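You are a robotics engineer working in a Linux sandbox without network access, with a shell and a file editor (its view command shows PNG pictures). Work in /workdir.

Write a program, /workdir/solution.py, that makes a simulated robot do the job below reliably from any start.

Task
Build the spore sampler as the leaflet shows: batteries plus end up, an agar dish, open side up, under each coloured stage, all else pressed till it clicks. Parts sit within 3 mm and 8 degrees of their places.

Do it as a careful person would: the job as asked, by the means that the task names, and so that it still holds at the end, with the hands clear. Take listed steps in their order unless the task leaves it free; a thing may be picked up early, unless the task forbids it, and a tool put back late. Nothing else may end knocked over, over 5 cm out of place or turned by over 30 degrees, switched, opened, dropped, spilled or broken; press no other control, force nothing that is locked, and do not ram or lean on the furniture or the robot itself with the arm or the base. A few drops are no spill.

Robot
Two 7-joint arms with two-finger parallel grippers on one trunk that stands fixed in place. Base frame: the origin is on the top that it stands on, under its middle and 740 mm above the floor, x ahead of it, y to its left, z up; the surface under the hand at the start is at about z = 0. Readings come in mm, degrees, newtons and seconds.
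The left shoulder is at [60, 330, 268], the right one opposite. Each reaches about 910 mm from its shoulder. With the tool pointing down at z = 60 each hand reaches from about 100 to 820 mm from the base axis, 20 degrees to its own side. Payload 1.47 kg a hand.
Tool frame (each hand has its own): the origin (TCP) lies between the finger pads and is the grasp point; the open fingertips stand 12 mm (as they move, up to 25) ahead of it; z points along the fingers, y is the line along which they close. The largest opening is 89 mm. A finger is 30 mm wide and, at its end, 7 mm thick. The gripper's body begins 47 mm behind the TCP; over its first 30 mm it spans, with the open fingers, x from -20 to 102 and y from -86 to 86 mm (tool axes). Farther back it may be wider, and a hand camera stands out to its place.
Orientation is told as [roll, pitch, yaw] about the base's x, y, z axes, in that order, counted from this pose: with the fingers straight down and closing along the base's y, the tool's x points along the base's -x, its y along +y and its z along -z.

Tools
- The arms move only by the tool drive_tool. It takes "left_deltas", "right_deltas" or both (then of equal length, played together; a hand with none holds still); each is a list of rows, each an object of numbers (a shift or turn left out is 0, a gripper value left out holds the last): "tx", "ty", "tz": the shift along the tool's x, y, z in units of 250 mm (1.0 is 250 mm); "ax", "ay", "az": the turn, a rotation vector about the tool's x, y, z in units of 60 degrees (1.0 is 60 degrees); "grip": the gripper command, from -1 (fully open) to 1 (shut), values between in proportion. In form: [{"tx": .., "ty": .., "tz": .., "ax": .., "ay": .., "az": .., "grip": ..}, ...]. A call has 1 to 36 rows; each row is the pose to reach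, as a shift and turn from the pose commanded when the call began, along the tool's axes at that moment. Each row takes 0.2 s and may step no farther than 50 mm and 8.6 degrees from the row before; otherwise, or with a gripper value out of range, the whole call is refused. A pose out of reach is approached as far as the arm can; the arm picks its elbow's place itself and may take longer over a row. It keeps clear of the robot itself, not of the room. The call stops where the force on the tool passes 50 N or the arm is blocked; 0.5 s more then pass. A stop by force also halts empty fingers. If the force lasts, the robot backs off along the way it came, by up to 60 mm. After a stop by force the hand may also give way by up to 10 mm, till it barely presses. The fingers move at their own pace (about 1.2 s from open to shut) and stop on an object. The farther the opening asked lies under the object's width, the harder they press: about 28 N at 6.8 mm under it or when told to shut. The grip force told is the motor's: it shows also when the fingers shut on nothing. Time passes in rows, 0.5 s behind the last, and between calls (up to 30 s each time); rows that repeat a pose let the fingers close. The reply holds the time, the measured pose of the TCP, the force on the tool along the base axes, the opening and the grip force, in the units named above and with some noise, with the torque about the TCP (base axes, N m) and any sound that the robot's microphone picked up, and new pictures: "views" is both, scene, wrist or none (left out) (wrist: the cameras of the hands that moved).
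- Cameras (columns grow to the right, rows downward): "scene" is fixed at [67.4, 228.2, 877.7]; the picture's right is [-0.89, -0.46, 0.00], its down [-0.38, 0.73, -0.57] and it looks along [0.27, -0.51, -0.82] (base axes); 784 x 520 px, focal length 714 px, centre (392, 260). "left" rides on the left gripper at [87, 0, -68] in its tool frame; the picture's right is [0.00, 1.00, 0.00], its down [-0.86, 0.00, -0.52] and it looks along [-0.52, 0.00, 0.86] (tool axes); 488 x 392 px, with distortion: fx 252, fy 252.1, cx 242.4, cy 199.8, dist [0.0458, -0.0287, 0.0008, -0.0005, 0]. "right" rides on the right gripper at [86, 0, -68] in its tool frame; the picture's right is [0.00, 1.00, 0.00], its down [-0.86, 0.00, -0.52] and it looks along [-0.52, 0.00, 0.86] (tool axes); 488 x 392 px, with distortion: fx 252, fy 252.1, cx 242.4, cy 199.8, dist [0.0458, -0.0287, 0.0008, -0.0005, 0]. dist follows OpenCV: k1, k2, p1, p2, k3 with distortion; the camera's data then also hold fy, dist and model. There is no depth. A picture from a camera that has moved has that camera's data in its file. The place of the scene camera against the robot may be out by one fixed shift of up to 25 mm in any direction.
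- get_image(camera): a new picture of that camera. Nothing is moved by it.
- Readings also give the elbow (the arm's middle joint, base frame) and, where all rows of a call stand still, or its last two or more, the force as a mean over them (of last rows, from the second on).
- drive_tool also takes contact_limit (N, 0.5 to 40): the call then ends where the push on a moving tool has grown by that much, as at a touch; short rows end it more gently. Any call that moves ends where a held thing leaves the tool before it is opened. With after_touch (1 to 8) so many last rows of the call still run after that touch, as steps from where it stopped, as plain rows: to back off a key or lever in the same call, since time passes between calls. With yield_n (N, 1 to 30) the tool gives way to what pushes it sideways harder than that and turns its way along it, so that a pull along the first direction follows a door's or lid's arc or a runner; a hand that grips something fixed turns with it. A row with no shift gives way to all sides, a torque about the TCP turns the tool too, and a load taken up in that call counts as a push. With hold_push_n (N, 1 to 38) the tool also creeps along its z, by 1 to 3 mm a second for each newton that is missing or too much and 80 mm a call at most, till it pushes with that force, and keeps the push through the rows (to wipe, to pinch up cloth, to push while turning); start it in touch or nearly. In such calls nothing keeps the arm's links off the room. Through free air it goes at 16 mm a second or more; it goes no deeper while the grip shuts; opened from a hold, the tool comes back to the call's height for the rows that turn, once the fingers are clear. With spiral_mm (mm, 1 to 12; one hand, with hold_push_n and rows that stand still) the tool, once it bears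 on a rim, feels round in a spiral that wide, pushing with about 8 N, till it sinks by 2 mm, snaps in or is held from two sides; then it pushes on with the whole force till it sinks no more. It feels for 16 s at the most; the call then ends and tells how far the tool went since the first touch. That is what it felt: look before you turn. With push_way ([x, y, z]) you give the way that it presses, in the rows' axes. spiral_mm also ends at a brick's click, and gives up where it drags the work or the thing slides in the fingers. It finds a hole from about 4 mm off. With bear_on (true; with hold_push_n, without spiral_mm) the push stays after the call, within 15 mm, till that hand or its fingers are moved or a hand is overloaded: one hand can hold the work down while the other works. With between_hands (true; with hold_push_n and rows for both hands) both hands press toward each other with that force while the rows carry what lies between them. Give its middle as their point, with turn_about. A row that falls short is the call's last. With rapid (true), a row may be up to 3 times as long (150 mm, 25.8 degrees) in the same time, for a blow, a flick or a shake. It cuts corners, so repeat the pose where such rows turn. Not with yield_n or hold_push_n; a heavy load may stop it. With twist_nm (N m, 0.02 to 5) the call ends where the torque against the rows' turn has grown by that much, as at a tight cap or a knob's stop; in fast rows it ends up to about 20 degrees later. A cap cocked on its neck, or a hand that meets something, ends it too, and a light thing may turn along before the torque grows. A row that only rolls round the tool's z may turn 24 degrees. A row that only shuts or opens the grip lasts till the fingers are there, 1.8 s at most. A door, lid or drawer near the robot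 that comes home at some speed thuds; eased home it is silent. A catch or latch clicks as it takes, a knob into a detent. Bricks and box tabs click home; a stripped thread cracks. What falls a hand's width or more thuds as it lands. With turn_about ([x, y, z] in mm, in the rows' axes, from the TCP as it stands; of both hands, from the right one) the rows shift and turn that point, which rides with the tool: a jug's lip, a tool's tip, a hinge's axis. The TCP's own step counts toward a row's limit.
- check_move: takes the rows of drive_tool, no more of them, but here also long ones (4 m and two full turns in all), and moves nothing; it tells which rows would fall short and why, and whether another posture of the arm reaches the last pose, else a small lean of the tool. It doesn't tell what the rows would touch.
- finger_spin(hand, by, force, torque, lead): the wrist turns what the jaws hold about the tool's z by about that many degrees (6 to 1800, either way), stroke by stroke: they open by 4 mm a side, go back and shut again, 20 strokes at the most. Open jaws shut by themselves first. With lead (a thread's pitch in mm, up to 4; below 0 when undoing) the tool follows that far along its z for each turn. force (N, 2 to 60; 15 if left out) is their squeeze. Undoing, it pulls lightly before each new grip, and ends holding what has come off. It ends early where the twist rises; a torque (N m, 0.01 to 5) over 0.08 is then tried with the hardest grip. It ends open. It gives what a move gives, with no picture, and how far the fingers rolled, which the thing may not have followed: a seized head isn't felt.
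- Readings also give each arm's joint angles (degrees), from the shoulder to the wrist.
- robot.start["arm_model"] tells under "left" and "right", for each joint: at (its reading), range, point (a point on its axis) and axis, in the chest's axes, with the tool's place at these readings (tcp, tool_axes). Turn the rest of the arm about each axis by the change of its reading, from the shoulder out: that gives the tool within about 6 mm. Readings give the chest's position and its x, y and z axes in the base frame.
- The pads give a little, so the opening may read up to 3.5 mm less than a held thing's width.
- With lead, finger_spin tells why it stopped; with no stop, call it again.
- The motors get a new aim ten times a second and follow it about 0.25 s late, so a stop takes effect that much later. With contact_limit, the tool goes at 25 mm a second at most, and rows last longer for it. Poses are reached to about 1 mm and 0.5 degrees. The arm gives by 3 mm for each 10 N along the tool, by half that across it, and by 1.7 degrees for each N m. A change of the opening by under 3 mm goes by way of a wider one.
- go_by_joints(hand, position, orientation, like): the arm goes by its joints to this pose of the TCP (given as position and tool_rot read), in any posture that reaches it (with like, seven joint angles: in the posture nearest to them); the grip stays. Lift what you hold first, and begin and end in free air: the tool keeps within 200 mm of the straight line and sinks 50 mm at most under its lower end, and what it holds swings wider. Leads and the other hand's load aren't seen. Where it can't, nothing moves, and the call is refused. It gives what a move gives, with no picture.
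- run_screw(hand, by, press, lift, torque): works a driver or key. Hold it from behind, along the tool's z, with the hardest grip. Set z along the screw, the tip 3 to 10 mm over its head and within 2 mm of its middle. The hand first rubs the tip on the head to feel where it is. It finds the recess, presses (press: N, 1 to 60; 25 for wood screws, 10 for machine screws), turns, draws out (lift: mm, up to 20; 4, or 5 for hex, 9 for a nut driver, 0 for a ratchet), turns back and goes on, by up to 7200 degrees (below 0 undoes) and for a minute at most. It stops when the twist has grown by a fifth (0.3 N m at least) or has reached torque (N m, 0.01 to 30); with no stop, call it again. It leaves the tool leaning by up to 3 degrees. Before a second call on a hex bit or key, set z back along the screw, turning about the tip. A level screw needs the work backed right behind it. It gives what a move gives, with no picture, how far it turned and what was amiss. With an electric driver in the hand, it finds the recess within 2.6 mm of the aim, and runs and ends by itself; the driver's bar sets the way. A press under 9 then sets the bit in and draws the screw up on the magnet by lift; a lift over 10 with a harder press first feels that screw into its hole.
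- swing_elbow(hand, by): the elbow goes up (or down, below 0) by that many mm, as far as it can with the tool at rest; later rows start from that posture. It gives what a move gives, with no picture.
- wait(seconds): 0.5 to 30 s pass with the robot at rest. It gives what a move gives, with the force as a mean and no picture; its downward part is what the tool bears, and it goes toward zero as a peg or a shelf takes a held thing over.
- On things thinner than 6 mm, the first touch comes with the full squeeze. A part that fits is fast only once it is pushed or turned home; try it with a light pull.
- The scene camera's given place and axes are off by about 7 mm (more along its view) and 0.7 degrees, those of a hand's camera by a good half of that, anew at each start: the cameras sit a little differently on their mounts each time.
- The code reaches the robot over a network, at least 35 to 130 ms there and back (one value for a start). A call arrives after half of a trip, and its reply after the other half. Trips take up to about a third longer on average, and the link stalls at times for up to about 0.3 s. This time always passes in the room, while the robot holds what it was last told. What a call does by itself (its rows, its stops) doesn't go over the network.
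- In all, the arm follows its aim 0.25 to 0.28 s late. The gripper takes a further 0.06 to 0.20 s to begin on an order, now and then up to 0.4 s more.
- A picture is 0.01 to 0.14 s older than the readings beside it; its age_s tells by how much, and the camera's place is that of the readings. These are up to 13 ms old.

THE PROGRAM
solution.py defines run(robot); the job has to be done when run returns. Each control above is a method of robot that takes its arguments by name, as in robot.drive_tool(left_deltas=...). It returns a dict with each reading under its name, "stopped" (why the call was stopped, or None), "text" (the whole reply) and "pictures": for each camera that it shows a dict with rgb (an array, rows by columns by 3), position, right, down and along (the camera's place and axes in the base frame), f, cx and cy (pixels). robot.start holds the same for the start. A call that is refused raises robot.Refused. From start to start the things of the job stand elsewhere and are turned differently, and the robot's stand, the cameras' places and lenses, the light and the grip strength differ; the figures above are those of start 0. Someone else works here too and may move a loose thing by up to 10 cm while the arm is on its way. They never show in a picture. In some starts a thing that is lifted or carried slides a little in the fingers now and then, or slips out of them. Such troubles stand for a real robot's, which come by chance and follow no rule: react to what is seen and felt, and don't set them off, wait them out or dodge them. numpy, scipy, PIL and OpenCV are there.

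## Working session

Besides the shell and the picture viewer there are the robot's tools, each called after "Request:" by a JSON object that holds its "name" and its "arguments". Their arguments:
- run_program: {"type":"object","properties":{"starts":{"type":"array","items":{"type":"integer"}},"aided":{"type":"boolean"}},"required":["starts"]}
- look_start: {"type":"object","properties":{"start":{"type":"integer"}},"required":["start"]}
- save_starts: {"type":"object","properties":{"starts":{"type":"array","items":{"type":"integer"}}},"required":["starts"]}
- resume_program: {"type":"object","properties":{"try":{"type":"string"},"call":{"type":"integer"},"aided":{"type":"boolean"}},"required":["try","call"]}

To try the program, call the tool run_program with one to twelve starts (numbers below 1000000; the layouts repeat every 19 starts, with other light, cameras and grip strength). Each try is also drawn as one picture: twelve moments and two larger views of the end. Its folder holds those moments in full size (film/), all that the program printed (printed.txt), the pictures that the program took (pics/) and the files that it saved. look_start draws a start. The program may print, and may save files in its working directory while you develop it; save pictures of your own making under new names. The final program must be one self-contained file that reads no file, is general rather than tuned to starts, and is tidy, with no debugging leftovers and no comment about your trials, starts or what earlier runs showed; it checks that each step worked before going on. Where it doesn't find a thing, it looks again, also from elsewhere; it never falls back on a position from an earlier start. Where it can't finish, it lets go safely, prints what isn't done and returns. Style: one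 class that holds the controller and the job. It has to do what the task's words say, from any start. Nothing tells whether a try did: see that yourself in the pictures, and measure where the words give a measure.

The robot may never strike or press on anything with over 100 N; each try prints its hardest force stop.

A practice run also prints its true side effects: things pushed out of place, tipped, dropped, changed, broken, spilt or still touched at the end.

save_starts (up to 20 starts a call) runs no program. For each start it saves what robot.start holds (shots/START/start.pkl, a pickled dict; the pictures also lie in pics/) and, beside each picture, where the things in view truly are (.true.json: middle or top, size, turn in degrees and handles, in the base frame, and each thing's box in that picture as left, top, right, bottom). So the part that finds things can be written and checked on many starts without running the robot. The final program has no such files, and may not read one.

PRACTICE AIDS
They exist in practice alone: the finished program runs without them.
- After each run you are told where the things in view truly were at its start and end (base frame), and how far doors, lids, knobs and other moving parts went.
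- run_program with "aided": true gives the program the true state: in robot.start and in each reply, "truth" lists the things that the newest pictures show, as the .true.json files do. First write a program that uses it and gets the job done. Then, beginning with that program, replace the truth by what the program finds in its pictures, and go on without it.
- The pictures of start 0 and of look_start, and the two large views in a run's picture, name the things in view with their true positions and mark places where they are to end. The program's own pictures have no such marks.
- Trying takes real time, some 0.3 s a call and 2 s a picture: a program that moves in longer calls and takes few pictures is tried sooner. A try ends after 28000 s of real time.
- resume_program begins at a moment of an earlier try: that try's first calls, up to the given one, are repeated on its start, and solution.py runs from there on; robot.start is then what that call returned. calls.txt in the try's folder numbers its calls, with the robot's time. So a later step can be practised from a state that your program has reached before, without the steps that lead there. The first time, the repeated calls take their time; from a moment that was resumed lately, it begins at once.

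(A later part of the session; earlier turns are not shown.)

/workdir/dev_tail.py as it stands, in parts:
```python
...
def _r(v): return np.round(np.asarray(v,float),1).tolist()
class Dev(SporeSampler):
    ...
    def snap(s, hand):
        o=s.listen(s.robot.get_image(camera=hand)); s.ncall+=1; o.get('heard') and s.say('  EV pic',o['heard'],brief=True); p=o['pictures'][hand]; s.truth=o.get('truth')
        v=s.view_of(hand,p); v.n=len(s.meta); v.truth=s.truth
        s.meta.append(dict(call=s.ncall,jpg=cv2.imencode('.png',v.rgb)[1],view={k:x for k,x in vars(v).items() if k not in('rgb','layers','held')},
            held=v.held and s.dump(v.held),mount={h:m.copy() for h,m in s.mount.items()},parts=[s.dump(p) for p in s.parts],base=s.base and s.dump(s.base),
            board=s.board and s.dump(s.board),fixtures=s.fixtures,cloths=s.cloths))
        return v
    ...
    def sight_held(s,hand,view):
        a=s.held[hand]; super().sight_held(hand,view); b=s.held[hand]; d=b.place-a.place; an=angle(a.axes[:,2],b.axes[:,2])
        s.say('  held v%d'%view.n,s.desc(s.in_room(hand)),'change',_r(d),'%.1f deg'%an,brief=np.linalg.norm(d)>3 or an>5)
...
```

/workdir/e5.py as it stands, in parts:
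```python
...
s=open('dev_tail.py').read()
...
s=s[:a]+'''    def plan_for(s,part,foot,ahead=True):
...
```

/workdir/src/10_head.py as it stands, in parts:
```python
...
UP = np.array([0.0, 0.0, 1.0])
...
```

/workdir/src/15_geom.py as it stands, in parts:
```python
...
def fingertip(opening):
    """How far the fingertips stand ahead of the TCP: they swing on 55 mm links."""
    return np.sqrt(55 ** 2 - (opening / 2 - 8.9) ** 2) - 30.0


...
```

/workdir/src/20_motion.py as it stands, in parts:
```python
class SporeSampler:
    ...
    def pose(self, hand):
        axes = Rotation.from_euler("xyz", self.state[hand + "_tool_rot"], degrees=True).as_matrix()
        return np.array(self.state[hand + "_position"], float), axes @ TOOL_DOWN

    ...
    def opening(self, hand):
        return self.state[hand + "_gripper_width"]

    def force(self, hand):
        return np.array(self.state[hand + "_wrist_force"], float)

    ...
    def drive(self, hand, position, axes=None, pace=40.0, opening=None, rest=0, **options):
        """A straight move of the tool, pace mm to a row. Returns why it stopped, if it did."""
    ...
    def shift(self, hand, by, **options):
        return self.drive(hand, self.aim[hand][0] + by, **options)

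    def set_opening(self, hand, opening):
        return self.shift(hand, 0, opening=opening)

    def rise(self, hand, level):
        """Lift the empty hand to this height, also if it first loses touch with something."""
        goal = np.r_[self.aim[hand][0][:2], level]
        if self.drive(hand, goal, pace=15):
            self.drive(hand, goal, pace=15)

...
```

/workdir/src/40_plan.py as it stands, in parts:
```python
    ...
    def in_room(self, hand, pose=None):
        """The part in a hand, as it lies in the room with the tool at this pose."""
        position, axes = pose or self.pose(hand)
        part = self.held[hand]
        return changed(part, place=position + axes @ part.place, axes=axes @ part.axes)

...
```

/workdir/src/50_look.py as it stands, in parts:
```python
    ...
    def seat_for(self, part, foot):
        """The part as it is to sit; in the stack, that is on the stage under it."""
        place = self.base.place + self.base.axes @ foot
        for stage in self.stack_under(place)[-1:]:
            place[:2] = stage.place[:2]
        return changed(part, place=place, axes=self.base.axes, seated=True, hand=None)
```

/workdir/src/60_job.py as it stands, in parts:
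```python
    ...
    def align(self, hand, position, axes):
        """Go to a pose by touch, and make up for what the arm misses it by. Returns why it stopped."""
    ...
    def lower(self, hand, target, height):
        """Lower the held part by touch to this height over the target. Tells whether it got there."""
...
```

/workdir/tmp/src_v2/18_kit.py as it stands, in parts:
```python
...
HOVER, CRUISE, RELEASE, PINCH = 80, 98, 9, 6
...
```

```bash
cd /workdir && cat > x1.py <<'E'
class Exp(Dev):
    def L(s,tag):
        h=s.active; print(tag,'p',*_r(s.pose(h)[0]-s.home),'F',*_r(s.force(h)),'T',*np.round(s.state[h+'_torque'],2),s.state.get('heard') or '',(s.state['stopped'] or '')[28:50])
    def build(s):
        h=s.active; s.quiet=True; print('w',s.opening(h))
        target=s.seat_for(s.in_room(h),(-5,0,156)); s.sight_held(h,s.snap(h))
        s.home=s.pose(h)[0]-(s.in_room(h).place-target.place); grip=s.home.copy(); axes=s.aim[h][1]
        s.align(h,s.home+11*UP,axes); s.lower(h,target,2.5); s.L('lowered')
        s.set_opening(h,29); s.held[h]=None; s.L('released')
        s.home=target.place+40*UP+fingertip(PINCH)*UP
        s.rise(h,s.home[2]+14); s.drive(h,s.home+14*UP,axes,opening=PINCH,rest=3)
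        def up(): s.align(h,s.home+6*UP,axes); s.shift(h,0,rest=2); s.L(' up')
        def tryit(f):
            try: f()
            except s.robot.Refused as e: print('refused',str(e)[:150])
        for i in range(2):
            up(); s.shift(h,-8*UP,pace=1,contact_limit=3); s.L('B'); s.shift(h,0,rest=2); s.L('B rest')
        for n in (4,8):
            up(); s.shift(h,-4*UP,pace=2,contact_limit=3)
            tryit(lambda: s.shift(h,0,rest=8,hold_push_n=n)); s.L('C%d'%n); s.shift(h,0,rest=2); s.L('C rest')
        for n in (4,8,8):
            up(); s.shift(h,-4*UP,pace=2,contact_limit=3)
            tryit(lambda: s.shift(h,0,rest=8,hold_push_n=n,yield_n=1)); s.L('D%d'%n); s.shift(h,0,rest=2); s.L('D rest')
        up(); s.shift(h,-4*UP,pace=2,contact_limit=3)
        for i in range(7):
            s.shift(h,-UP,rest=2); s.L('A')
        up(); s.shift(h,-8*UP,pace=1,contact_limit=3); s.L('B'); up()
E
python3 mkres.py 014_start45 92 x1.py
```

```text
call 503
```

Request:
{"name": "resume_program", "arguments": {"try": "014_start45", "call": 503, "aided": true}}

```text
start 45: the program ran to its end; ended at 805 s after 70 calls; force stops 0; side effects: none; picture: runs/019_start45/film.png
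truly, at the start (base frame, mm): sampler base middle [393.0, 120.0, 35.0], turned -90.0 degrees; agar dish middle [576.0, -167.0, 8.0], turned -117.0 degrees; agar dish middle [481.0, -142.0, 17.0], turned -78.0 degrees; agar dish middle [103.0, -56.0, 8.0], turned -136.0 degrees; agar dish middle [289.0, -307.0, 8.0], turned 122.0 degrees; agar dish middle [146.0, -148.0, 8.0], turned -167.0 degrees; sampler battery middle [408.0, -42.0, 34.0], turned 159.0 degrees; sampler battery middle [413.0, -166.0, 34.0], turned 67.0 degrees; purple jet stage middle [226.0, 365.0, 23.0], turned 11.0 degrees; blue jet stage middle [492.0, 403.0, 23.0], turned 22.0 degrees; green jet stage middle [483.0, 315.0, 23.0], turned -90.0 degrees; yellow jet stage middle [381.0, 361.0, 23.0], turned 109.0 degrees; red jet stage middle [303.0, 355.0, 23.0], turned -90.0 degrees; inlet cone middle [269.0, 192.0, 29.0], turned 89.0 degrees; dust cap middle [353.0, 283.0, 17.0], turned -67.0 degrees; flow meter middle [306.0, 65.0, 47.0], turned 140.0 degrees
truly, at the end (base frame, mm): sampler base middle [393.0, 120.0, 35.0], turned -90.0 degrees; purple jet stage middle [393.0, 125.0, 69.0], turned -18.0 degrees; blue jet stage middle [393.0, 125.0, 91.0], turned -23.0 degrees; green jet stage middle [393.0, 125.0, 113.0], turned -121.0 degrees; yellow jet stage middle [393.0, 125.0, 135.0], turned 78.0 degrees; red jet stage middle [393.0, 125.0, 157.0], turned -119.0 degrees; inlet cone middle [393.0, 125.0, 186.0], turned 75.0 degrees; dust cap middle [353.0, 283.0, 17.0], turned -67.0 degrees; flow meter middle [306.0, 65.0, 47.0], turned 140.0 degrees; battery cover middle [399.0, 60.0, 70.0], turned 90.0 degrees; spore sampler parts board middle [358.0, 120.0, 13.0], turned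 -90.0 degrees; spore sampler leaflet middle [632.0, 95.0, 133.0], turned -91.0 degrees; yellow t-shirt middle [356.0, 545.0, 29.0]
w 20.0
lowered p -0.5 0.7 2.5 F 0.6 0.1 -0.5 T -0.02 -0.02 0.0  
released p -0.5 0.7 2.5 F 0.0 0.5 -0.2 T 0.0 -0.01 -0.02  
 up p 0.1 0.1 6.2 F -0.5 0.6 0.1 T -0.01 0.01 0.03  
B p -0.1 0.7 0.6 F 0.1 0.3 -0.2 T 0.02 0.02 0.01 snap, snap ): the force on the to
B rest p -0.1 0.7 0.6 F 0.3 -0.2 -0.3 T 0.0 -0.03 0.0  
 up p -0.9 -0.2 6.4 F 0.4 0.1 -0.1 T -0.03 0.02 -0.01  
B p -0.1 0.6 0.5 F 0.6 -0.2 0.9 T -0.01 0.02 0.04  ): the force on the to
B rest p -0.1 0.6 0.5 F -0.8 -0.3 0.7 T 0.02 0.02 0.02  
 up p -0.2 0.0 6.2 F 0.6 0.1 -0.5 T -0.03 -0.02 0.0  
C4 p -0.6 -0.3 0.6 F -0.4 0.7 2.8 T -0.04 -0.01 -0.01  
C rest p -0.6 -0.3 0.6 F -0.6 0.3 3.0 T -0.04 0.03 -0.01  
 up p -0.0 -0.1 5.8 F 0.7 0.4 -0.5 T -0.02 0.01 0.0  
C8 p 0.3 0.8 0.7 F -0.5 -1.0 8.7 T -0.1 0.01 -0.04 pop, snap 
C rest p 0.3 0.8 0.7 F 0.0 -1.2 8.6 T -0.07 0.05 -0.02  
 up p -0.0 -0.4 5.6 F 0.2 0.3 0.3 T 0.02 0.02 0.0  
D4 p -0.0 -0.2 0.7 F -0.2 0.2 3.9 T -0.03 0.0 0.01  
D rest p -0.0 -0.2 0.7 F 1.5 -1.0 4.3 T -0.03 -0.01 -0.03  
 up p -0.0 -0.1 0.8 F 0.5 -0.2 0.5 T -0.02 0.01 0.03 snap 
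D8 p 0.1 0.5 0.2 F 0.2 -0.1 7.7 T -0.06 0.07 0.04 snap 
D rest p 0.1 0.5 0.2 F -1.2 -0.1 8.1 T -0.05 0.07 -0.01  
 up p 0.9 -0.4 6.5 F -0.3 0.0 -0.6 T -0.01 0.01 0.01  
D8 p 1.0 0.0 0.7 F 0.5 -0.2 7.6 T 0.02 0.08 0.03  
D rest p 1.0 0.0 0.7 F 0.7 1.3 7.9 T -0.04 0.01 -0.01  
 up p -1.2 -1.0 2.6 F 0.8 0.3 -0.5 T -0.01 -0.03 -0.02  
A p -1.0 -0.5 0.5 F -0.8 -0.3 2.1 T 0.02 0.0 -0.01  
A p -0.9 -0.3 0.4 F -0.4 -0.4 3.9 T 0.03 -0.02 0.01  
A p -0.7 -0.1 0.4 F -0.6 -0.7 5.2 T -0.03 0.05 -0.02  
A p -0.4 0.4 0.3 F -0.6 -0.5 6.7 T -0.04 0.01 -0.01  
A p -0.4 0.5 0.3 F -0.3 -1.8 6.5 T -0.02 0.03 0.0  
A p -0.4 0.7 0.3 F -0.5 -0.8 8.4 T -0.05 0.03 0.05  
A p -0.1 0.7 0.3 F -0.7 -1.8 11.2 T -0.1 0.02 0.02  
 up p 0.1 0.3 5.6 F -0.2 0.1 0.6 T -0.01 0.03 0.02  
B p 0.7 0.7 0.5 F 0.2 -0.9 1.0 T 0.01 0.02 -0.02  ): the force on the to
 up p 0.2 -0.1 6.1 F 0.0 -0.5 0.1 T 0.01 0.01 -0.02
```

```bash
cd /workdir && cat > x1.py <<'E'
class Exp(Dev):
    def L(s,tag):
        h=s.active; print(tag,*_r(s.pose(h)[0]-s.home),'F',*_r(s.force(h)),s.state.get('heard') or '')
    def build(s):
        h=s.active; s.quiet=True
        target=s.seat_for(s.in_room(h),(-5,0,156)); s.sight_held(h,s.snap(h))
        s.home=s.pose(h)[0]-(s.in_room(h).place-target.place); grip=s.home.copy(); axes=s.aim[h][1]
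        s.align(h,s.home+11*UP,axes); s.lower(h,target,2.5)
        s.set_opening(h,29); s.held[h]=None
        top=target.place+40*UP+fingertip(PINCH)*UP
        def poke(ns):
            s.home=top; s.rise(h,top[2]+14); s.drive(h,top+14*UP,axes,opening=PINCH,rest=3)
            for n in ns:
                s.align(h,top+6*UP,axes); s.shift(h,-4*UP,pace=2,contact_limit=3); a=s.state.get('heard')
                s.shift(h,0,rest=8,hold_push_n=n,yield_n=1); s.L('D%d %s'%(n,a or '')); s.rise(h,top[2]+7); s.state.get('heard') and s.L('up')
        def take():
            s.home=grip; s.drive(h,top+14*UP,axes,opening=32,rest=4); s.align(h,grip+0.6*UP,axes); s.set_opening(h,0); s.shift(h,0,rest=2); s.L('gripped')
        def pull(lim):
            z=s.aim[h][0].copy()
            for i in range(8):
                s.shift(h,0.6*UP,rest=2)
                if s.state.get('heard') or s.force(h)[2]<-lim or i==7: s.L('pull%d'%i); break
            s.drive(h,z,rest=2); s.L('back')
        def side(d,lim):
            z=s.aim[h][0].copy()
            for i in range(12):
                s.shift(h,0.3*np.array(d),rest=2); s.L('  side')
                if s.state.get('heard') or np.hypot(*s.force(h)[:2])>lim: break
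            s.drive(h,z,rest=2); s.L('back')
        def leave(): s.set_opening(h,32); s.L('open')
        poke((4,6,8,8,4)); take(); pull(5); side((1,0,0),8); pull(5); leave()
        poke((3,4,6,8)); take(); pull(5); side((0,-1,0),8); pull(5); leave()
        poke((3,4,6,8)); take(); pull(25); leave()
        poke((3,4,6,8))
E
python3 mkres.py 014_start45 92 x1.py
```

```text
call 503
```

Request:
{"name": "resume_program", "arguments": {"try": "014_start45", "call": 503, "aided": true}}

```text
start 45: the program ran to its end; ended at 941 s after 182 calls; force stops 0; side effects: sp inlet is still touched; picture: runs/020_start45/film.png
truly, at the start (base frame, mm): sampler base middle [393.0, 120.0, 35.0], turned -90.0 degrees; agar dish middle [576.0, -167.0, 8.0], turned -117.0 degrees; agar dish middle [481.0, -142.0, 17.0], turned -78.0 degrees; agar dish middle [103.0, -56.0, 8.0], turned -136.0 degrees; agar dish middle [289.0, -307.0, 8.0], turned 122.0 degrees; agar dish middle [146.0, -148.0, 8.0], turned -167.0 degrees; sampler battery middle [408.0, -42.0, 34.0], turned 159.0 degrees; sampler battery middle [413.0, -166.0, 34.0], turned 67.0 degrees; purple jet stage middle [226.0, 365.0, 23.0], turned 11.0 degrees; blue jet stage middle [492.0, 403.0, 23.0], turned 22.0 degrees; green jet stage middle [483.0, 315.0, 23.0], turned -90.0 degrees; yellow jet stage middle [381.0, 361.0, 23.0], turned 109.0 degrees; red jet stage middle [303.0, 355.0, 23.0], turned -90.0 degrees; inlet cone middle [269.0, 192.0, 29.0], turned 89.0 degrees; dust cap middle [353.0, 283.0, 17.0], turned -67.0 degrees; flow meter middle [306.0, 65.0, 47.0], turned 140.0 degrees
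truly, at the end (base frame, mm): sampler base middle [393.0, 120.0, 35.0], turned -90.0 degrees; purple jet stage middle [393.0, 125.0, 69.0], turned -18.0 degrees; blue jet stage middle [393.0, 125.0, 91.0], turned -19.0 degrees; green jet stage middle [393.0, 125.0, 113.0], turned -117.0 degrees; yellow jet stage middle [393.0, 125.0, 135.0], turned 82.0 degrees; red jet stage middle [393.0, 125.0, 157.0], turned -115.0 degrees; inlet cone middle [393.0, 125.0, 185.0], turned 79.0 degrees; dust cap middle [353.0, 283.0, 17.0], turned -67.0 degrees; flow meter middle [306.0, 65.0, 47.0], turned 140.0 degrees; battery cover middle [399.0, 60.0, 70.0], turned 90.0 degrees; spore sampler parts board middle [358.0, 120.0, 13.0], turned -90.0 degrees; spore sampler leaflet middle [632.0, 95.0, 133.0], turned -91.0 degrees; yellow t-shirt middle [356.0, 545.0, 29.0]
D4  -0.0 -0.1 0.6 F -0.5 -1.1 4.4 snap, snap
D6  0.4 0.3 0.6 F -0.7 0.3 5.7 
D8  0.1 0.5 0.4 F -0.1 0.8 7.8 pop, snap
D8  0.1 -0.8 0.4 F -0.9 0.2 7.6 
D4  -0.3 0.7 0.6 F -0.4 -0.2 3.1 
up -0.0 1.2 0.5 F 0.0 -0.6 6.1 pop
gripped 0.1 0.0 1.4 F -0.2 -0.6 0.3 
pull7 0.5 1.1 4.7 F -0.3 -0.7 -2.7 
back 3.1 1.0 13.4 F -0.3 0.6 -2.8 
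  side 3.0 1.0 13.2 F -0.4 -0.1 -2.5 
  side 4.5 0.5 13.3 F 0.5 -0.1 -2.9 
  side 4.5 0.5 13.3 F 0.7 1.4 -2.6 
  side 4.5 0.5 13.3 F -0.9 0.2 -3.3 
  side 4.5 0.5 13.3 F -0.6 -0.4 -2.7 
  side 5.4 1.0 12.1 F -0.6 0.2 -3.2 
  side 5.3 1.0 12.2 F 0.9 -1.4 -3.1 
  side 5.3 1.0 12.2 F 0.4 0.1 -2.7 
  side 5.3 1.0 12.2 F -0.6 0.0 -3.2 
  side 6.5 0.8 12.6 F -0.5 0.0 -2.7 
  side 6.5 0.8 12.7 F -0.4 -0.1 -3.4 
  side 6.5 0.8 12.7 F -1.1 0.6 -2.5 
back 3.8 1.4 12.7 F -0.7 0.4 -3.6 
pull7 3.3 1.5 17.5 F 0.0 0.4 -2.1 
back 2.9 1.0 12.4 F -0.6 0.2 -3.4 
open 2.9 1.0 12.6 F 0.2 0.7 -0.3 snap
D3  0.4 0.4 0.8 F 0.6 0.3 3.9 
D4  0.2 0.7 0.6 F -0.3 -0.8 4.3 pop
D6  0.5 -0.1 0.6 F -0.8 -0.7 6.7 
D8  0.8 0.0 0.6 F 0.1 -0.9 7.2 
gripped 0.4 -0.3 -2.2 F -0.1 -0.2 12.0 
pull7 0.5 -0.3 -2.2 F -0.3 0.5 5.0 
back 0.4 -0.3 -2.2 F 0.1 -0.5 11.3 
  side 0.4 -0.2 -2.2 F -0.3 -0.5 13.2 
  side 0.4 -0.2 -2.2 F -0.2 -0.9 12.4 
  side 0.5 -0.4 -2.2 F 0.3 0.2 11.9 
  side 0.2 -0.9 -2.3 F -0.5 0.7 11.4 pop, pop
back 0.5 -0.4 -2.3 F -1.6 -1.2 11.5 snap, pop
pull0 0.3 -0.5 -2.2 F 0.1 -0.8 10.5 snap
back 0.3 -0.4 -2.2 F -0.3 -1.2 12.9 
open 0.1 -0.6 -2.3 F -0.4 0.5 -0.3 
D3  -0.4 -0.4 0.6 F -1.0 -0.7 2.6 
D4  0.1 -0.1 0.6 F -0.6 0.1 5.0 
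D6  0.5 0.3 0.4 F -0.8 -0.9 6.3 
D8  -0.6 -0.4 0.3 F -0.8 -0.6 7.5 
gripped 0.3 0.1 -2.0 F 0.1 0.3 4.1 
pull7 -0.3 -0.1 0.7 F -1.1 0.1 -1.4 
back -0.1 0.1 -1.8 F -0.7 0.5 2.2 
open -0.4 0.3 -3.5 F 0.0 0.9 1.0 
D3  1.3 1.1 0.3 F -0.8 -0.2 2.9 
D4  -0.0 0.5 0.5 F -0.5 -1.2 4.6 
up 0.2 0.9 0.4 F -1.8 -1.6 9.4 pop
D6  -0.4 -0.4 0.5 F 0.3 -0.6 4.7 
D8  0.3 -0.2 0.4 F 0.5 -0.5 7.8
```

```bash
cd /workdir && cat > x1.py <<'E'
class Exp(Dev):
    def take(s,reply):
        r=super().take(reply)
        if reply.get('heard'): print('   *',reply['heard'],'F',*_r(s.force(s.active)),'z %.1f'%(s.pose(s.active)[0][2]-s.home[2]))
        return r
    def L(s,tag):
        h=s.active; print(tag,*_r(s.pose(h)[0]-s.home),'F',*_r(s.force(h)))
    def build(s):
        h=s.active; s.quiet=True
        target=s.seat_for(s.in_room(h),(-5,0,156)); s.sight_held(h,s.snap(h))
        s.home=s.pose(h)[0]-(s.in_room(h).place-target.place); grip=s.home.copy(); axes=s.aim[h][1]
        s.align(h,s.home+11*UP,axes); s.lower(h,target,2.5)
        s.set_opening(h,29); s.held[h]=None
        top=target.place+40*UP+fingertip(PINCH)*UP
        def poke(n,taps=0):
            s.home=top; s.rise(h,top[2]+14); s.drive(h,top+14*UP,axes,opening=PINCH,rest=3)
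            s.align(h,top+6*UP,axes)
            for i in range(taps):
                s.shift(h,-7*UP,pace=7); s.L('tap'); s.shift(h,7*UP,pace=7)
            if n:
                s.shift(h,-4*UP,pace=2,contact_limit=3)
                for i in range(12):
                    if s.force(h)[2]<n: s.shift(h,-UP)
                s.L('poke%d'%n); s.rise(h,top[2]+7)
        def take():
            s.home=grip; s.drive(h,top+14*UP,axes,opening=32,rest=4); s.align(h,grip+1.0*UP,axes); s.set_opening(h,0); s.shift(h,0,rest=2); s.L('gripped')
        def pull(lim):
            z=s.aim[h][0].copy()
            for i in range(8):
                s.shift(h,0.6*UP,rest=2)
                if s.force(h)[2]<-lim: break
            s.L('pull%d'%i); ok=s.force(h)[2]<-lim; s.drive(h,z+(0 if ok else 1.5)*UP,rest=2); return ok
        def side(d,lim):
            z=s.aim[h][0].copy()
            for i in range(16):
                s.shift(h,0.3*np.array(d),rest=2)
                if s.state.get('heard') or np.hypot(*s.force(h)[:2])>lim: break
                last=_r(s.force(h))
            s.L('side%d (before %s)'%(i,i and last)); s.drive(h,z,rest=2)
        def leave(): s.set_opening(h,32)
        def heal():
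            for k in range(4):
                take()
                if pull(5): return
                leave(); poke(4)
            take()
        poke(4); heal(); side((1,0,0),9); leave(); poke(4); poke(0,2); poke(13); heal(); side((0,1,0),9); leave(); poke(0,2); poke(13); heal(); pull(30); leave()
E
python3 mkres.py 014_start45 92 x1.py
```

```text
call 503
```

Request:
{"name": "resume_program", "arguments": {"try": "014_start45", "call": 503, "aided": true}}

```text
start 45: the program ran to its end; ended at 1232 s after 451 calls; force stops 0; side effects: none; picture: runs/021_start45/film.png
truly, at the start (base frame, mm): sampler base middle [393.0, 120.0, 35.0], turned -90.0 degrees; agar dish middle [576.0, -167.0, 8.0], turned -117.0 degrees; agar dish middle [481.0, -142.0, 17.0], turned -78.0 degrees; agar dish middle [103.0, -56.0, 8.0], turned -136.0 degrees; agar dish middle [289.0, -307.0, 8.0], turned 122.0 degrees; agar dish middle [146.0, -148.0, 8.0], turned -167.0 degrees; sampler battery middle [408.0, -42.0, 34.0], turned 159.0 degrees; sampler battery middle [413.0, -166.0, 34.0], turned 67.0 degrees; purple jet stage middle [226.0, 365.0, 23.0], turned 11.0 degrees; blue jet stage middle [492.0, 403.0, 23.0], turned 22.0 degrees; green jet stage middle [483.0, 315.0, 23.0], turned -90.0 degrees; yellow jet stage middle [381.0, 361.0, 23.0], turned 109.0 degrees; red jet stage middle [303.0, 355.0, 23.0], turned -90.0 degrees; inlet cone middle [269.0, 192.0, 29.0], turned 89.0 degrees; dust cap middle [353.0, 283.0, 17.0], turned -67.0 degrees; flow meter middle [306.0, 65.0, 47.0], turned 140.0 degrees
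truly, at the end (base frame, mm): sampler base middle [393.0, 120.0, 35.0], turned -90.0 degrees; purple jet stage middle [393.0, 125.0, 69.0], turned -17.0 degrees; blue jet stage middle [393.0, 126.0, 92.0], turned -22.0 degrees; green jet stage middle [393.0, 126.0, 114.0], turned -120.0 degrees; yellow jet stage middle [393.0, 126.0, 136.0], turned 80.0 degrees; red jet stage middle [393.0, 126.0, 158.0], turned -118.0 degrees; inlet cone middle [393.0, 125.0, 187.0], turned 76.0 degrees; dust cap middle [353.0, 283.0, 17.0], turned -67.0 degrees; flow meter middle [306.0, 65.0, 47.0], turned 140.0 degrees; battery cover middle [399.0, 60.0, 70.0], turned 90.0 degrees; spore sampler parts board middle [358.0, 120.0, 13.0], turned -90.0 degrees; spore sampler leaflet middle [632.0, 95.0, 133.0], turned -91.0 degrees; yellow t-shirt middle [356.0, 545.0, 29.0]
   * snap, snap F -0.6 -1.0 2.2 z 0.6
poke4 0.3 0.0 0.6 F -0.5 -0.7 5.0
gripped 1.2 -0.2 1.4 F 0.4 0.0 0.4
pull7 0.8 -0.7 4.4 F 1.1 0.4 -2.9
poke4 -0.5 0.5 0.5 F 0.4 -0.7 5.0
gripped 0.1 -0.2 1.2 F -1.2 0.1 0.3
pull7 0.7 0.7 4.8 F -0.5 0.9 -5.0
poke4 0.5 -0.1 0.7 F -1.2 0.4 4.0
gripped -0.2 -0.2 1.4 F -0.1 -0.7 0.1
pull7 -0.7 0.4 5.8 F -0.4 -0.8 -4.2
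   * snap F -1.0 -0.6 0.3 z 2.4
   * pop F -1.0 0.5 5.7 z 0.5
poke4 0.8 -0.3 0.5 F -1.0 0.5 5.7
gripped 0.5 1.0 1.0 F -0.7 -0.3 0.8
pull7 -0.1 1.0 5.3 F 0.0 0.1 -3.5
poke4 -0.1 0.9 0.5 F -0.4 -1.2 4.9
gripped 0.4 -0.3 0.4 F -0.4 0.2 1.3
side15 (before [-0.2, -1.0, 0.7]) 4.7 -0.2 1.1 F -0.2 -1.0 0.7
poke4 -0.9 0.4 0.6 F -0.5 1.2 4.2
tap 0.7 0.3 0.6 F -0.5 -0.4 2.5
tap -0.4 -0.1 0.6 F 0.2 -0.1 2.8
   * pop, snap F -1.0 -0.8 7.4 z 0.4
   * pop F -0.8 -1.7 9.1 z 0.3
poke13 0.3 1.2 0.4 F -1.1 -1.1 14.0
   * snap F -0.1 0.6 -0.6 z 1.1
gripped 0.2 0.2 1.1 F -0.2 -0.2 0.8
pull7 0.1 -0.2 4.6 F 0.2 -0.8 -3.1
   * pop F -0.6 -1.8 4.6 z 0.6
poke4 0.7 1.1 0.6 F -0.6 -1.8 4.6
   * snap F 0.0 -0.4 -0.5 z 6.7
gripped -1.1 0.0 0.3 F 1.0 1.1 -0.2
pull7 -0.8 -1.1 5.8 F -0.1 0.5 -3.2
   * pop F -0.3 -0.6 4.4 z 0.6
poke4 -0.1 1.2 0.6 F -0.3 -0.6 4.4
   * snap F -0.1 0.0 -0.5 z 5.5
gripped -0.1 0.1 1.2 F -0.5 -0.4 0.0
pull7 0.4 0.1 4.6 F -0.1 0.5 -3.3
poke4 1.0 -1.2 0.6 F -1.3 1.2 5.0
gripped -0.2 0.0 1.3 F 0.2 2.1 0.0
pull7 -0.2 1.2 4.7 F 0.2 -1.3 -3.8
poke4 0.5 1.0 0.7 F -1.7 -0.2 5.5
gripped 0.2 0.2 1.3 F -1.4 0.1 0.6
   * pop F -0.8 -0.6 -0.2 z 1.3
side2 (before [-0.3, -1.2, -0.2]) 0.7 1.7 1.3 F -0.8 -0.6 -0.2
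   * snap F -0.6 -0.1 0.5 z 1.2
tap 0.7 0.1 0.4 F -0.5 0.1 2.8
   * pop F 0.7 -2.1 4.6 z 0.4
tap 1.4 1.1 0.4 F 0.7 -2.1 4.6
   * snap F 0.3 -1.2 0.4 z 4.7
   * pop F -1.3 -1.1 5.4 z 0.5
   * snap F -1.7 -0.1 9.7 z 0.5
   * pop F -0.8 -1.6 11.2 z 0.4
poke13 1.2 0.8 0.4 F -1.6 -1.4 13.9
   * snap F -0.2 -0.9 -0.2 z 6.3
gripped -0.2 -0.3 -0.2 F 0.2 0.8 0.2
pull7 -0.6 0.3 4.6 F -0.2 -0.2 -2.5
poke4 0.1 -0.5 0.6 F 0.1 -0.7 4.3
gripped 0.2 -0.2 1.0 F 0.4 0.3 0.0
pull7 0.7 -0.8 4.9 F -0.2 0.5 -2.8
poke4 -0.2 0.8 0.6 F -0.4 -0.5 4.0
gripped 0.2 0.1 1.5 F 0.3 0.8 1.5
pull7 0.2 -0.3 4.9 F 0.1 0.3 -3.4
poke4 1.4 -0.4 0.7 F 0.7 -0.1 4.4
gripped -0.7 0.4 2.0 F 1.0 -0.1 0.2
pull7 0.3 -0.1 5.6 F 0.7 -0.2 -1.5
poke4 0.2 -1.2 0.6 F 0.1 -0.9 4.3
gripped -0.1 0.5 0.7 F 0.3 0.2 -0.5
pull7 0.7 0.0 5.1 F 0.0 -0.1 -3.9
```

```bash
cd /workdir; ls; wc -l src/*; cat build.sh; cat dev_tail.py
```

```text
__pycache__
ba0.py
build.sh
dev_collect.py
dev_tail.py
dims.py
e1.py
e2.py
e3.py
e4.py
e5.py
ev.sh
exp2_tail.py
exp3_tail.py
exp_tail.py
fitbase.py
lg.sh
lib0.py
mkres.py
mock.py
mont.py
off.py
pics
rl.py
runs
shots
solution.py
src
start0
sub.py
t1.py
t10.py
t11.py
t12.py
t13.py
t14.py
t15.py
t16.py
t17.py
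t18.py
t2.py
t20.py
t21.py
t22.py
t23.py
t24.py
t25.py
t26.py
t27.py
t3.py
t30.py
t31.py
t32.py
t33.py
t34.py
t35.py
t36.py
t37.py
t4.py
t5.py
t6.py
t7.py
t8.py
t9.py
tmp
tools_mont.py
vis0.py
x1.py
   29 src/10_head.py
   73 src/15_geom.py
  118 src/17_shapes.py
   82 src/18_kit.py
  146 src/20_motion.py
  180 src/30_vision.py
  216 src/35_find.py
  170 src/40_plan.py
  192 src/50_look.py
  242 src/60_job.py
 1448 total
#!/bin/sh
cd /workdir
if [ "$1" = final ]; then cat src/*.py > solution.py; else cat src/*.py dev_tail.py > solution.py; fi
python3 -m py_compile solution.py && wc -l solution.py


import pickle, time, traceback
np.set_printoptions(precision=1, suppress=True, linewidth=200)
def _r(v): return np.round(np.asarray(v,float),1).tolist()
class Dev(SporeSampler):
    def __init__(s, robot):
        s.meta=[]; s.truth=robot.start.get('truth'); s.ncall=0; s.lines=[]; s.t=0; s.brief=[]; s.slips=0
        super().__init__(robot)
    def say(s,*a,brief=False):
        line='%d %.0fs '%(s.ncall,s.t)+' '.join(str(x) for x in a); s.lines.append(line)
        if brief: s.brief.append(line)
    def take(s, reply):
        s.ncall+=1; s.t=reply.get('t',0); st=super().take(reply); h=s.active or 'left'
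        if s.trace is not None: s.trace.append((s.pose(h)[0][2],s.force(h)[2],reply.get('heard')))
        if s.t>s.limit: s.limit=1e9; raise TimeoutError('dev abort')
        if reply.get('heard') or (st and 'contact' not in str(st) and 'push' not in str(st)):
            s.say('  EV',reply.get('heard'),'|',str(st)[:110],'w',s.opening(h),brief=bool(reply.get('heard') not in ('snap',None,'') or (st and not s.quiet)))
        elif st: s.say('  stop',str(st)[:60],_r(s.pose(h)[0]))
        return st
    quiet=False; limit=1150
    def go(s,hand,position,axes,q):
        n=s.ncall; r=super().go(hand,position,axes,q)
        if r and n==s.ncall: s.ncall+=1; s.say('GO refused',hand,_r(position),r[:200],brief=True)
        return r
    def travel(s,hand,position,axes):
        t=time.process_time(); r=super().travel(hand,position,axes); t=time.process_time()-t
        if not r or t>2: s.say('travel',r,hand,_r(s.aim[hand][0]),'->',_r(position),'cpu %.1f'%t,brief=not r)
        return r
    def snap(s, hand):
        o=s.listen(s.robot.get_image(camera=hand)); s.ncall+=1; o.get('heard') and s.say('  EV pic',o['heard'],brief=True); p=o['pictures'][hand]; s.truth=o.get('truth')
        v=s.view_of(hand,p); v.n=len(s.meta); v.truth=s.truth
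        s.meta.append(dict(call=s.ncall,jpg=cv2.imencode('.png',v.rgb)[1],view={k:x for k,x in vars(v).items() if k not in('rgb','layers','held')},
            held=v.held and s.dump(v.held),mount={h:m.copy() for h,m in s.mount.items()},parts=[s.dump(p) for p in s.parts],base=s.base and s.dump(s.base),
            board=s.board and s.dump(s.board),fixtures=s.fixtures,cloths=s.cloths))
        return v
    def dump(s,t): return {k:(x.name if k=='shape' else id(x) if k=='tag' else x) for k,x in vars(t).items()}
    def err(s,t,truth=None):
        key=t.shape.name.split()[0] if t.shape.name!='battery' else 'sampler battery'
        key={'battery':'cover'}.get(key,key)
        c=[u for u in (truth or s.truth or []) if key in u['name']]
        if not c: return ''
        m=t.place+t.axes[:,2]*(25.5 if t.shape is BASE else 13.5 if 'stage' in t.shape.name else t.shape.height/2)
        u=min(c,key=lambda u:np.linalg.norm(m-u['centre']))
        return 'ERR%s tilt%s'%(_r(m-u['centre']),u['tilt'])
    def desc(s,t): return '%s %s tilt %.1f like %.2f match %.2f %s'%(t.shape.name,_r(t.place),tilt(t),getattr(t,'likeness',-1),getattr(t,'match',-1),s.err(t))
    def survey(s):
        r=super().survey()
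        if r:
            s.say('survey base',_r(s.base.place),'yaw %.0f'%heading(s.base.axes[:,0]),'match %.2f'%s.base.match,'missing',dict(s.missing()),'cpu %.0f'%time.process_time(),brief=True)
            s.say('mounts',s.mount)
            for p in s.parts: s.say('  ',s.desc(p))
        return r
    def install(s,kind,foot):
        s.say('== install',kind); r=super().install(kind,foot)
        if not r: s.say('FAILED',kind,brief=True)
        return r
    def plan_for(s,part,foot,ahead=True):
        t=time.process_time(); p=super().plan_for(part,foot,ahead)
        if ahead: s.say('plan',part.shape.name,_r(part.place),'tilt %.0f'%tilt(part),p and '%s cost %.1f lean %.0f/%.0f w %.0f open %.0f seat %s'%(p.hand,p.cost,angle(p.hold.axes[:,2],-UP),angle(p.way.axes[:,2],-UP),p.hold.width,p.opening,p.target.seated),'cpu %.1f'%(time.process_time()-t),brief=not p or not p.target.seated)
        return p
    def sight(s,thing,view,slack):
        r=super().sight(thing,view,slack); s.say('  sight v%d'%view.n,s.desc(r),'moved',_r(r.place-thing.place)); return r
    def sight_held(s,hand,view):
        a=s.held[hand]; super().sight_held(hand,view); b=s.held[hand]; d=b.place-a.place; an=angle(a.axes[:,2],b.axes[:,2])
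        s.say('  held v%d'%view.n,s.desc(s.in_room(hand)),'change',_r(d),'%.1f deg'%an,brief=np.linalg.norm(d)>3 or an>5)
    def gone(s,part,views):
        r=super().gone(part,views)
        if r: s.say('  gone',[v.n for v in views],s.desc(part),brief=True)
        return r
    def seek(s,point):
        s.say('seek',_r(point),dict(s.missing()),brief=True); super().seek(point); s.say('seek done',dict(s.missing()),brief=bool(s.missing()))
    def take_stock(s,views):
        t=time.process_time(); r=super().take_stock(views)
        for p in r: s.say('  found',[views[0].n,views[-1].n],s.desc(p),'cpu %.0f'%(time.process_time()-t),brief=True)
        return r
    def grip(s,hand,part,width):
        r=super().grip(hand,part,width); s.say('  grip',r,'w',s.opening(hand),'at',_r(s.pose(hand)[0]),brief=not r); return r
    def lower(s,hand,target,height):
        a=s.in_room(hand).place; s.quiet=True; r=super().lower(hand,target,height); s.quiet=False
        s.say('  lower',target.shape.name,r,'from',_r(a-target.place),'to',_r(s.in_room(hand).place-target.place),'F',_r(s.force(hand)),'un',s.unclicked,brief=not r); return r
    def press_home(s,hand,part):
        n=s.ncall; s.quiet=True; s.trace=[]; r=super().press_home(hand,part); s.quiet=False; tr=s.trace; s.trace=None
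        z0=part.place[2]+part.shape.top+fingertip(PINCH)
        s.say('  home',part.shape.name,r,'calls',s.ncall-n,' '.join('%.1f/%.0f%s'%(z-z0,f,h or '') for z,f,h in tr[4:]),brief=not r or 'snap' not in str(tr) or 'pop' in str(tr)); return r
    def follow_base(s,views):
        r=super().follow_base(views); s.say('follow base',r,s.desc(s.last),brief=True); return r
    trace=None
    def judged(s,thing,views):
        r=super().judged(thing,views); s.last=r; return r
    def sits(s,hand,part):
        n=len(s.meta); r=super().sits(hand,part); s.say('  sits',r,'v%d'%n,s.desc(s.last),'off',_r(s.last.place-part.place),brief=not r or len(s.meta)>n+1); return r
def run(robot):
    s=Dev(robot)
    try: s.build()
    except BaseException: s.say(traceback.format_exc()[-500:] if 'dev abort' not in traceback.format_exc() else 'ABORT',brief=True)
    open('log.txt','w').write('\n'.join(s.lines)+'\n')
    pickle.dump(dict(meta=s.meta,start={k:v for k,v in robot.start.items() if k!='pictures'}),open('meta.pkl','wb'))
    print('\n'.join(l[:130] for l in s.brief[1:] if 'force on the tool changed' not in l)[:700]); print('t %.0f calls %d pics %d cpu %.0f'%(s.t,s.ncall,len(s.meta),time.process_time()))
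```

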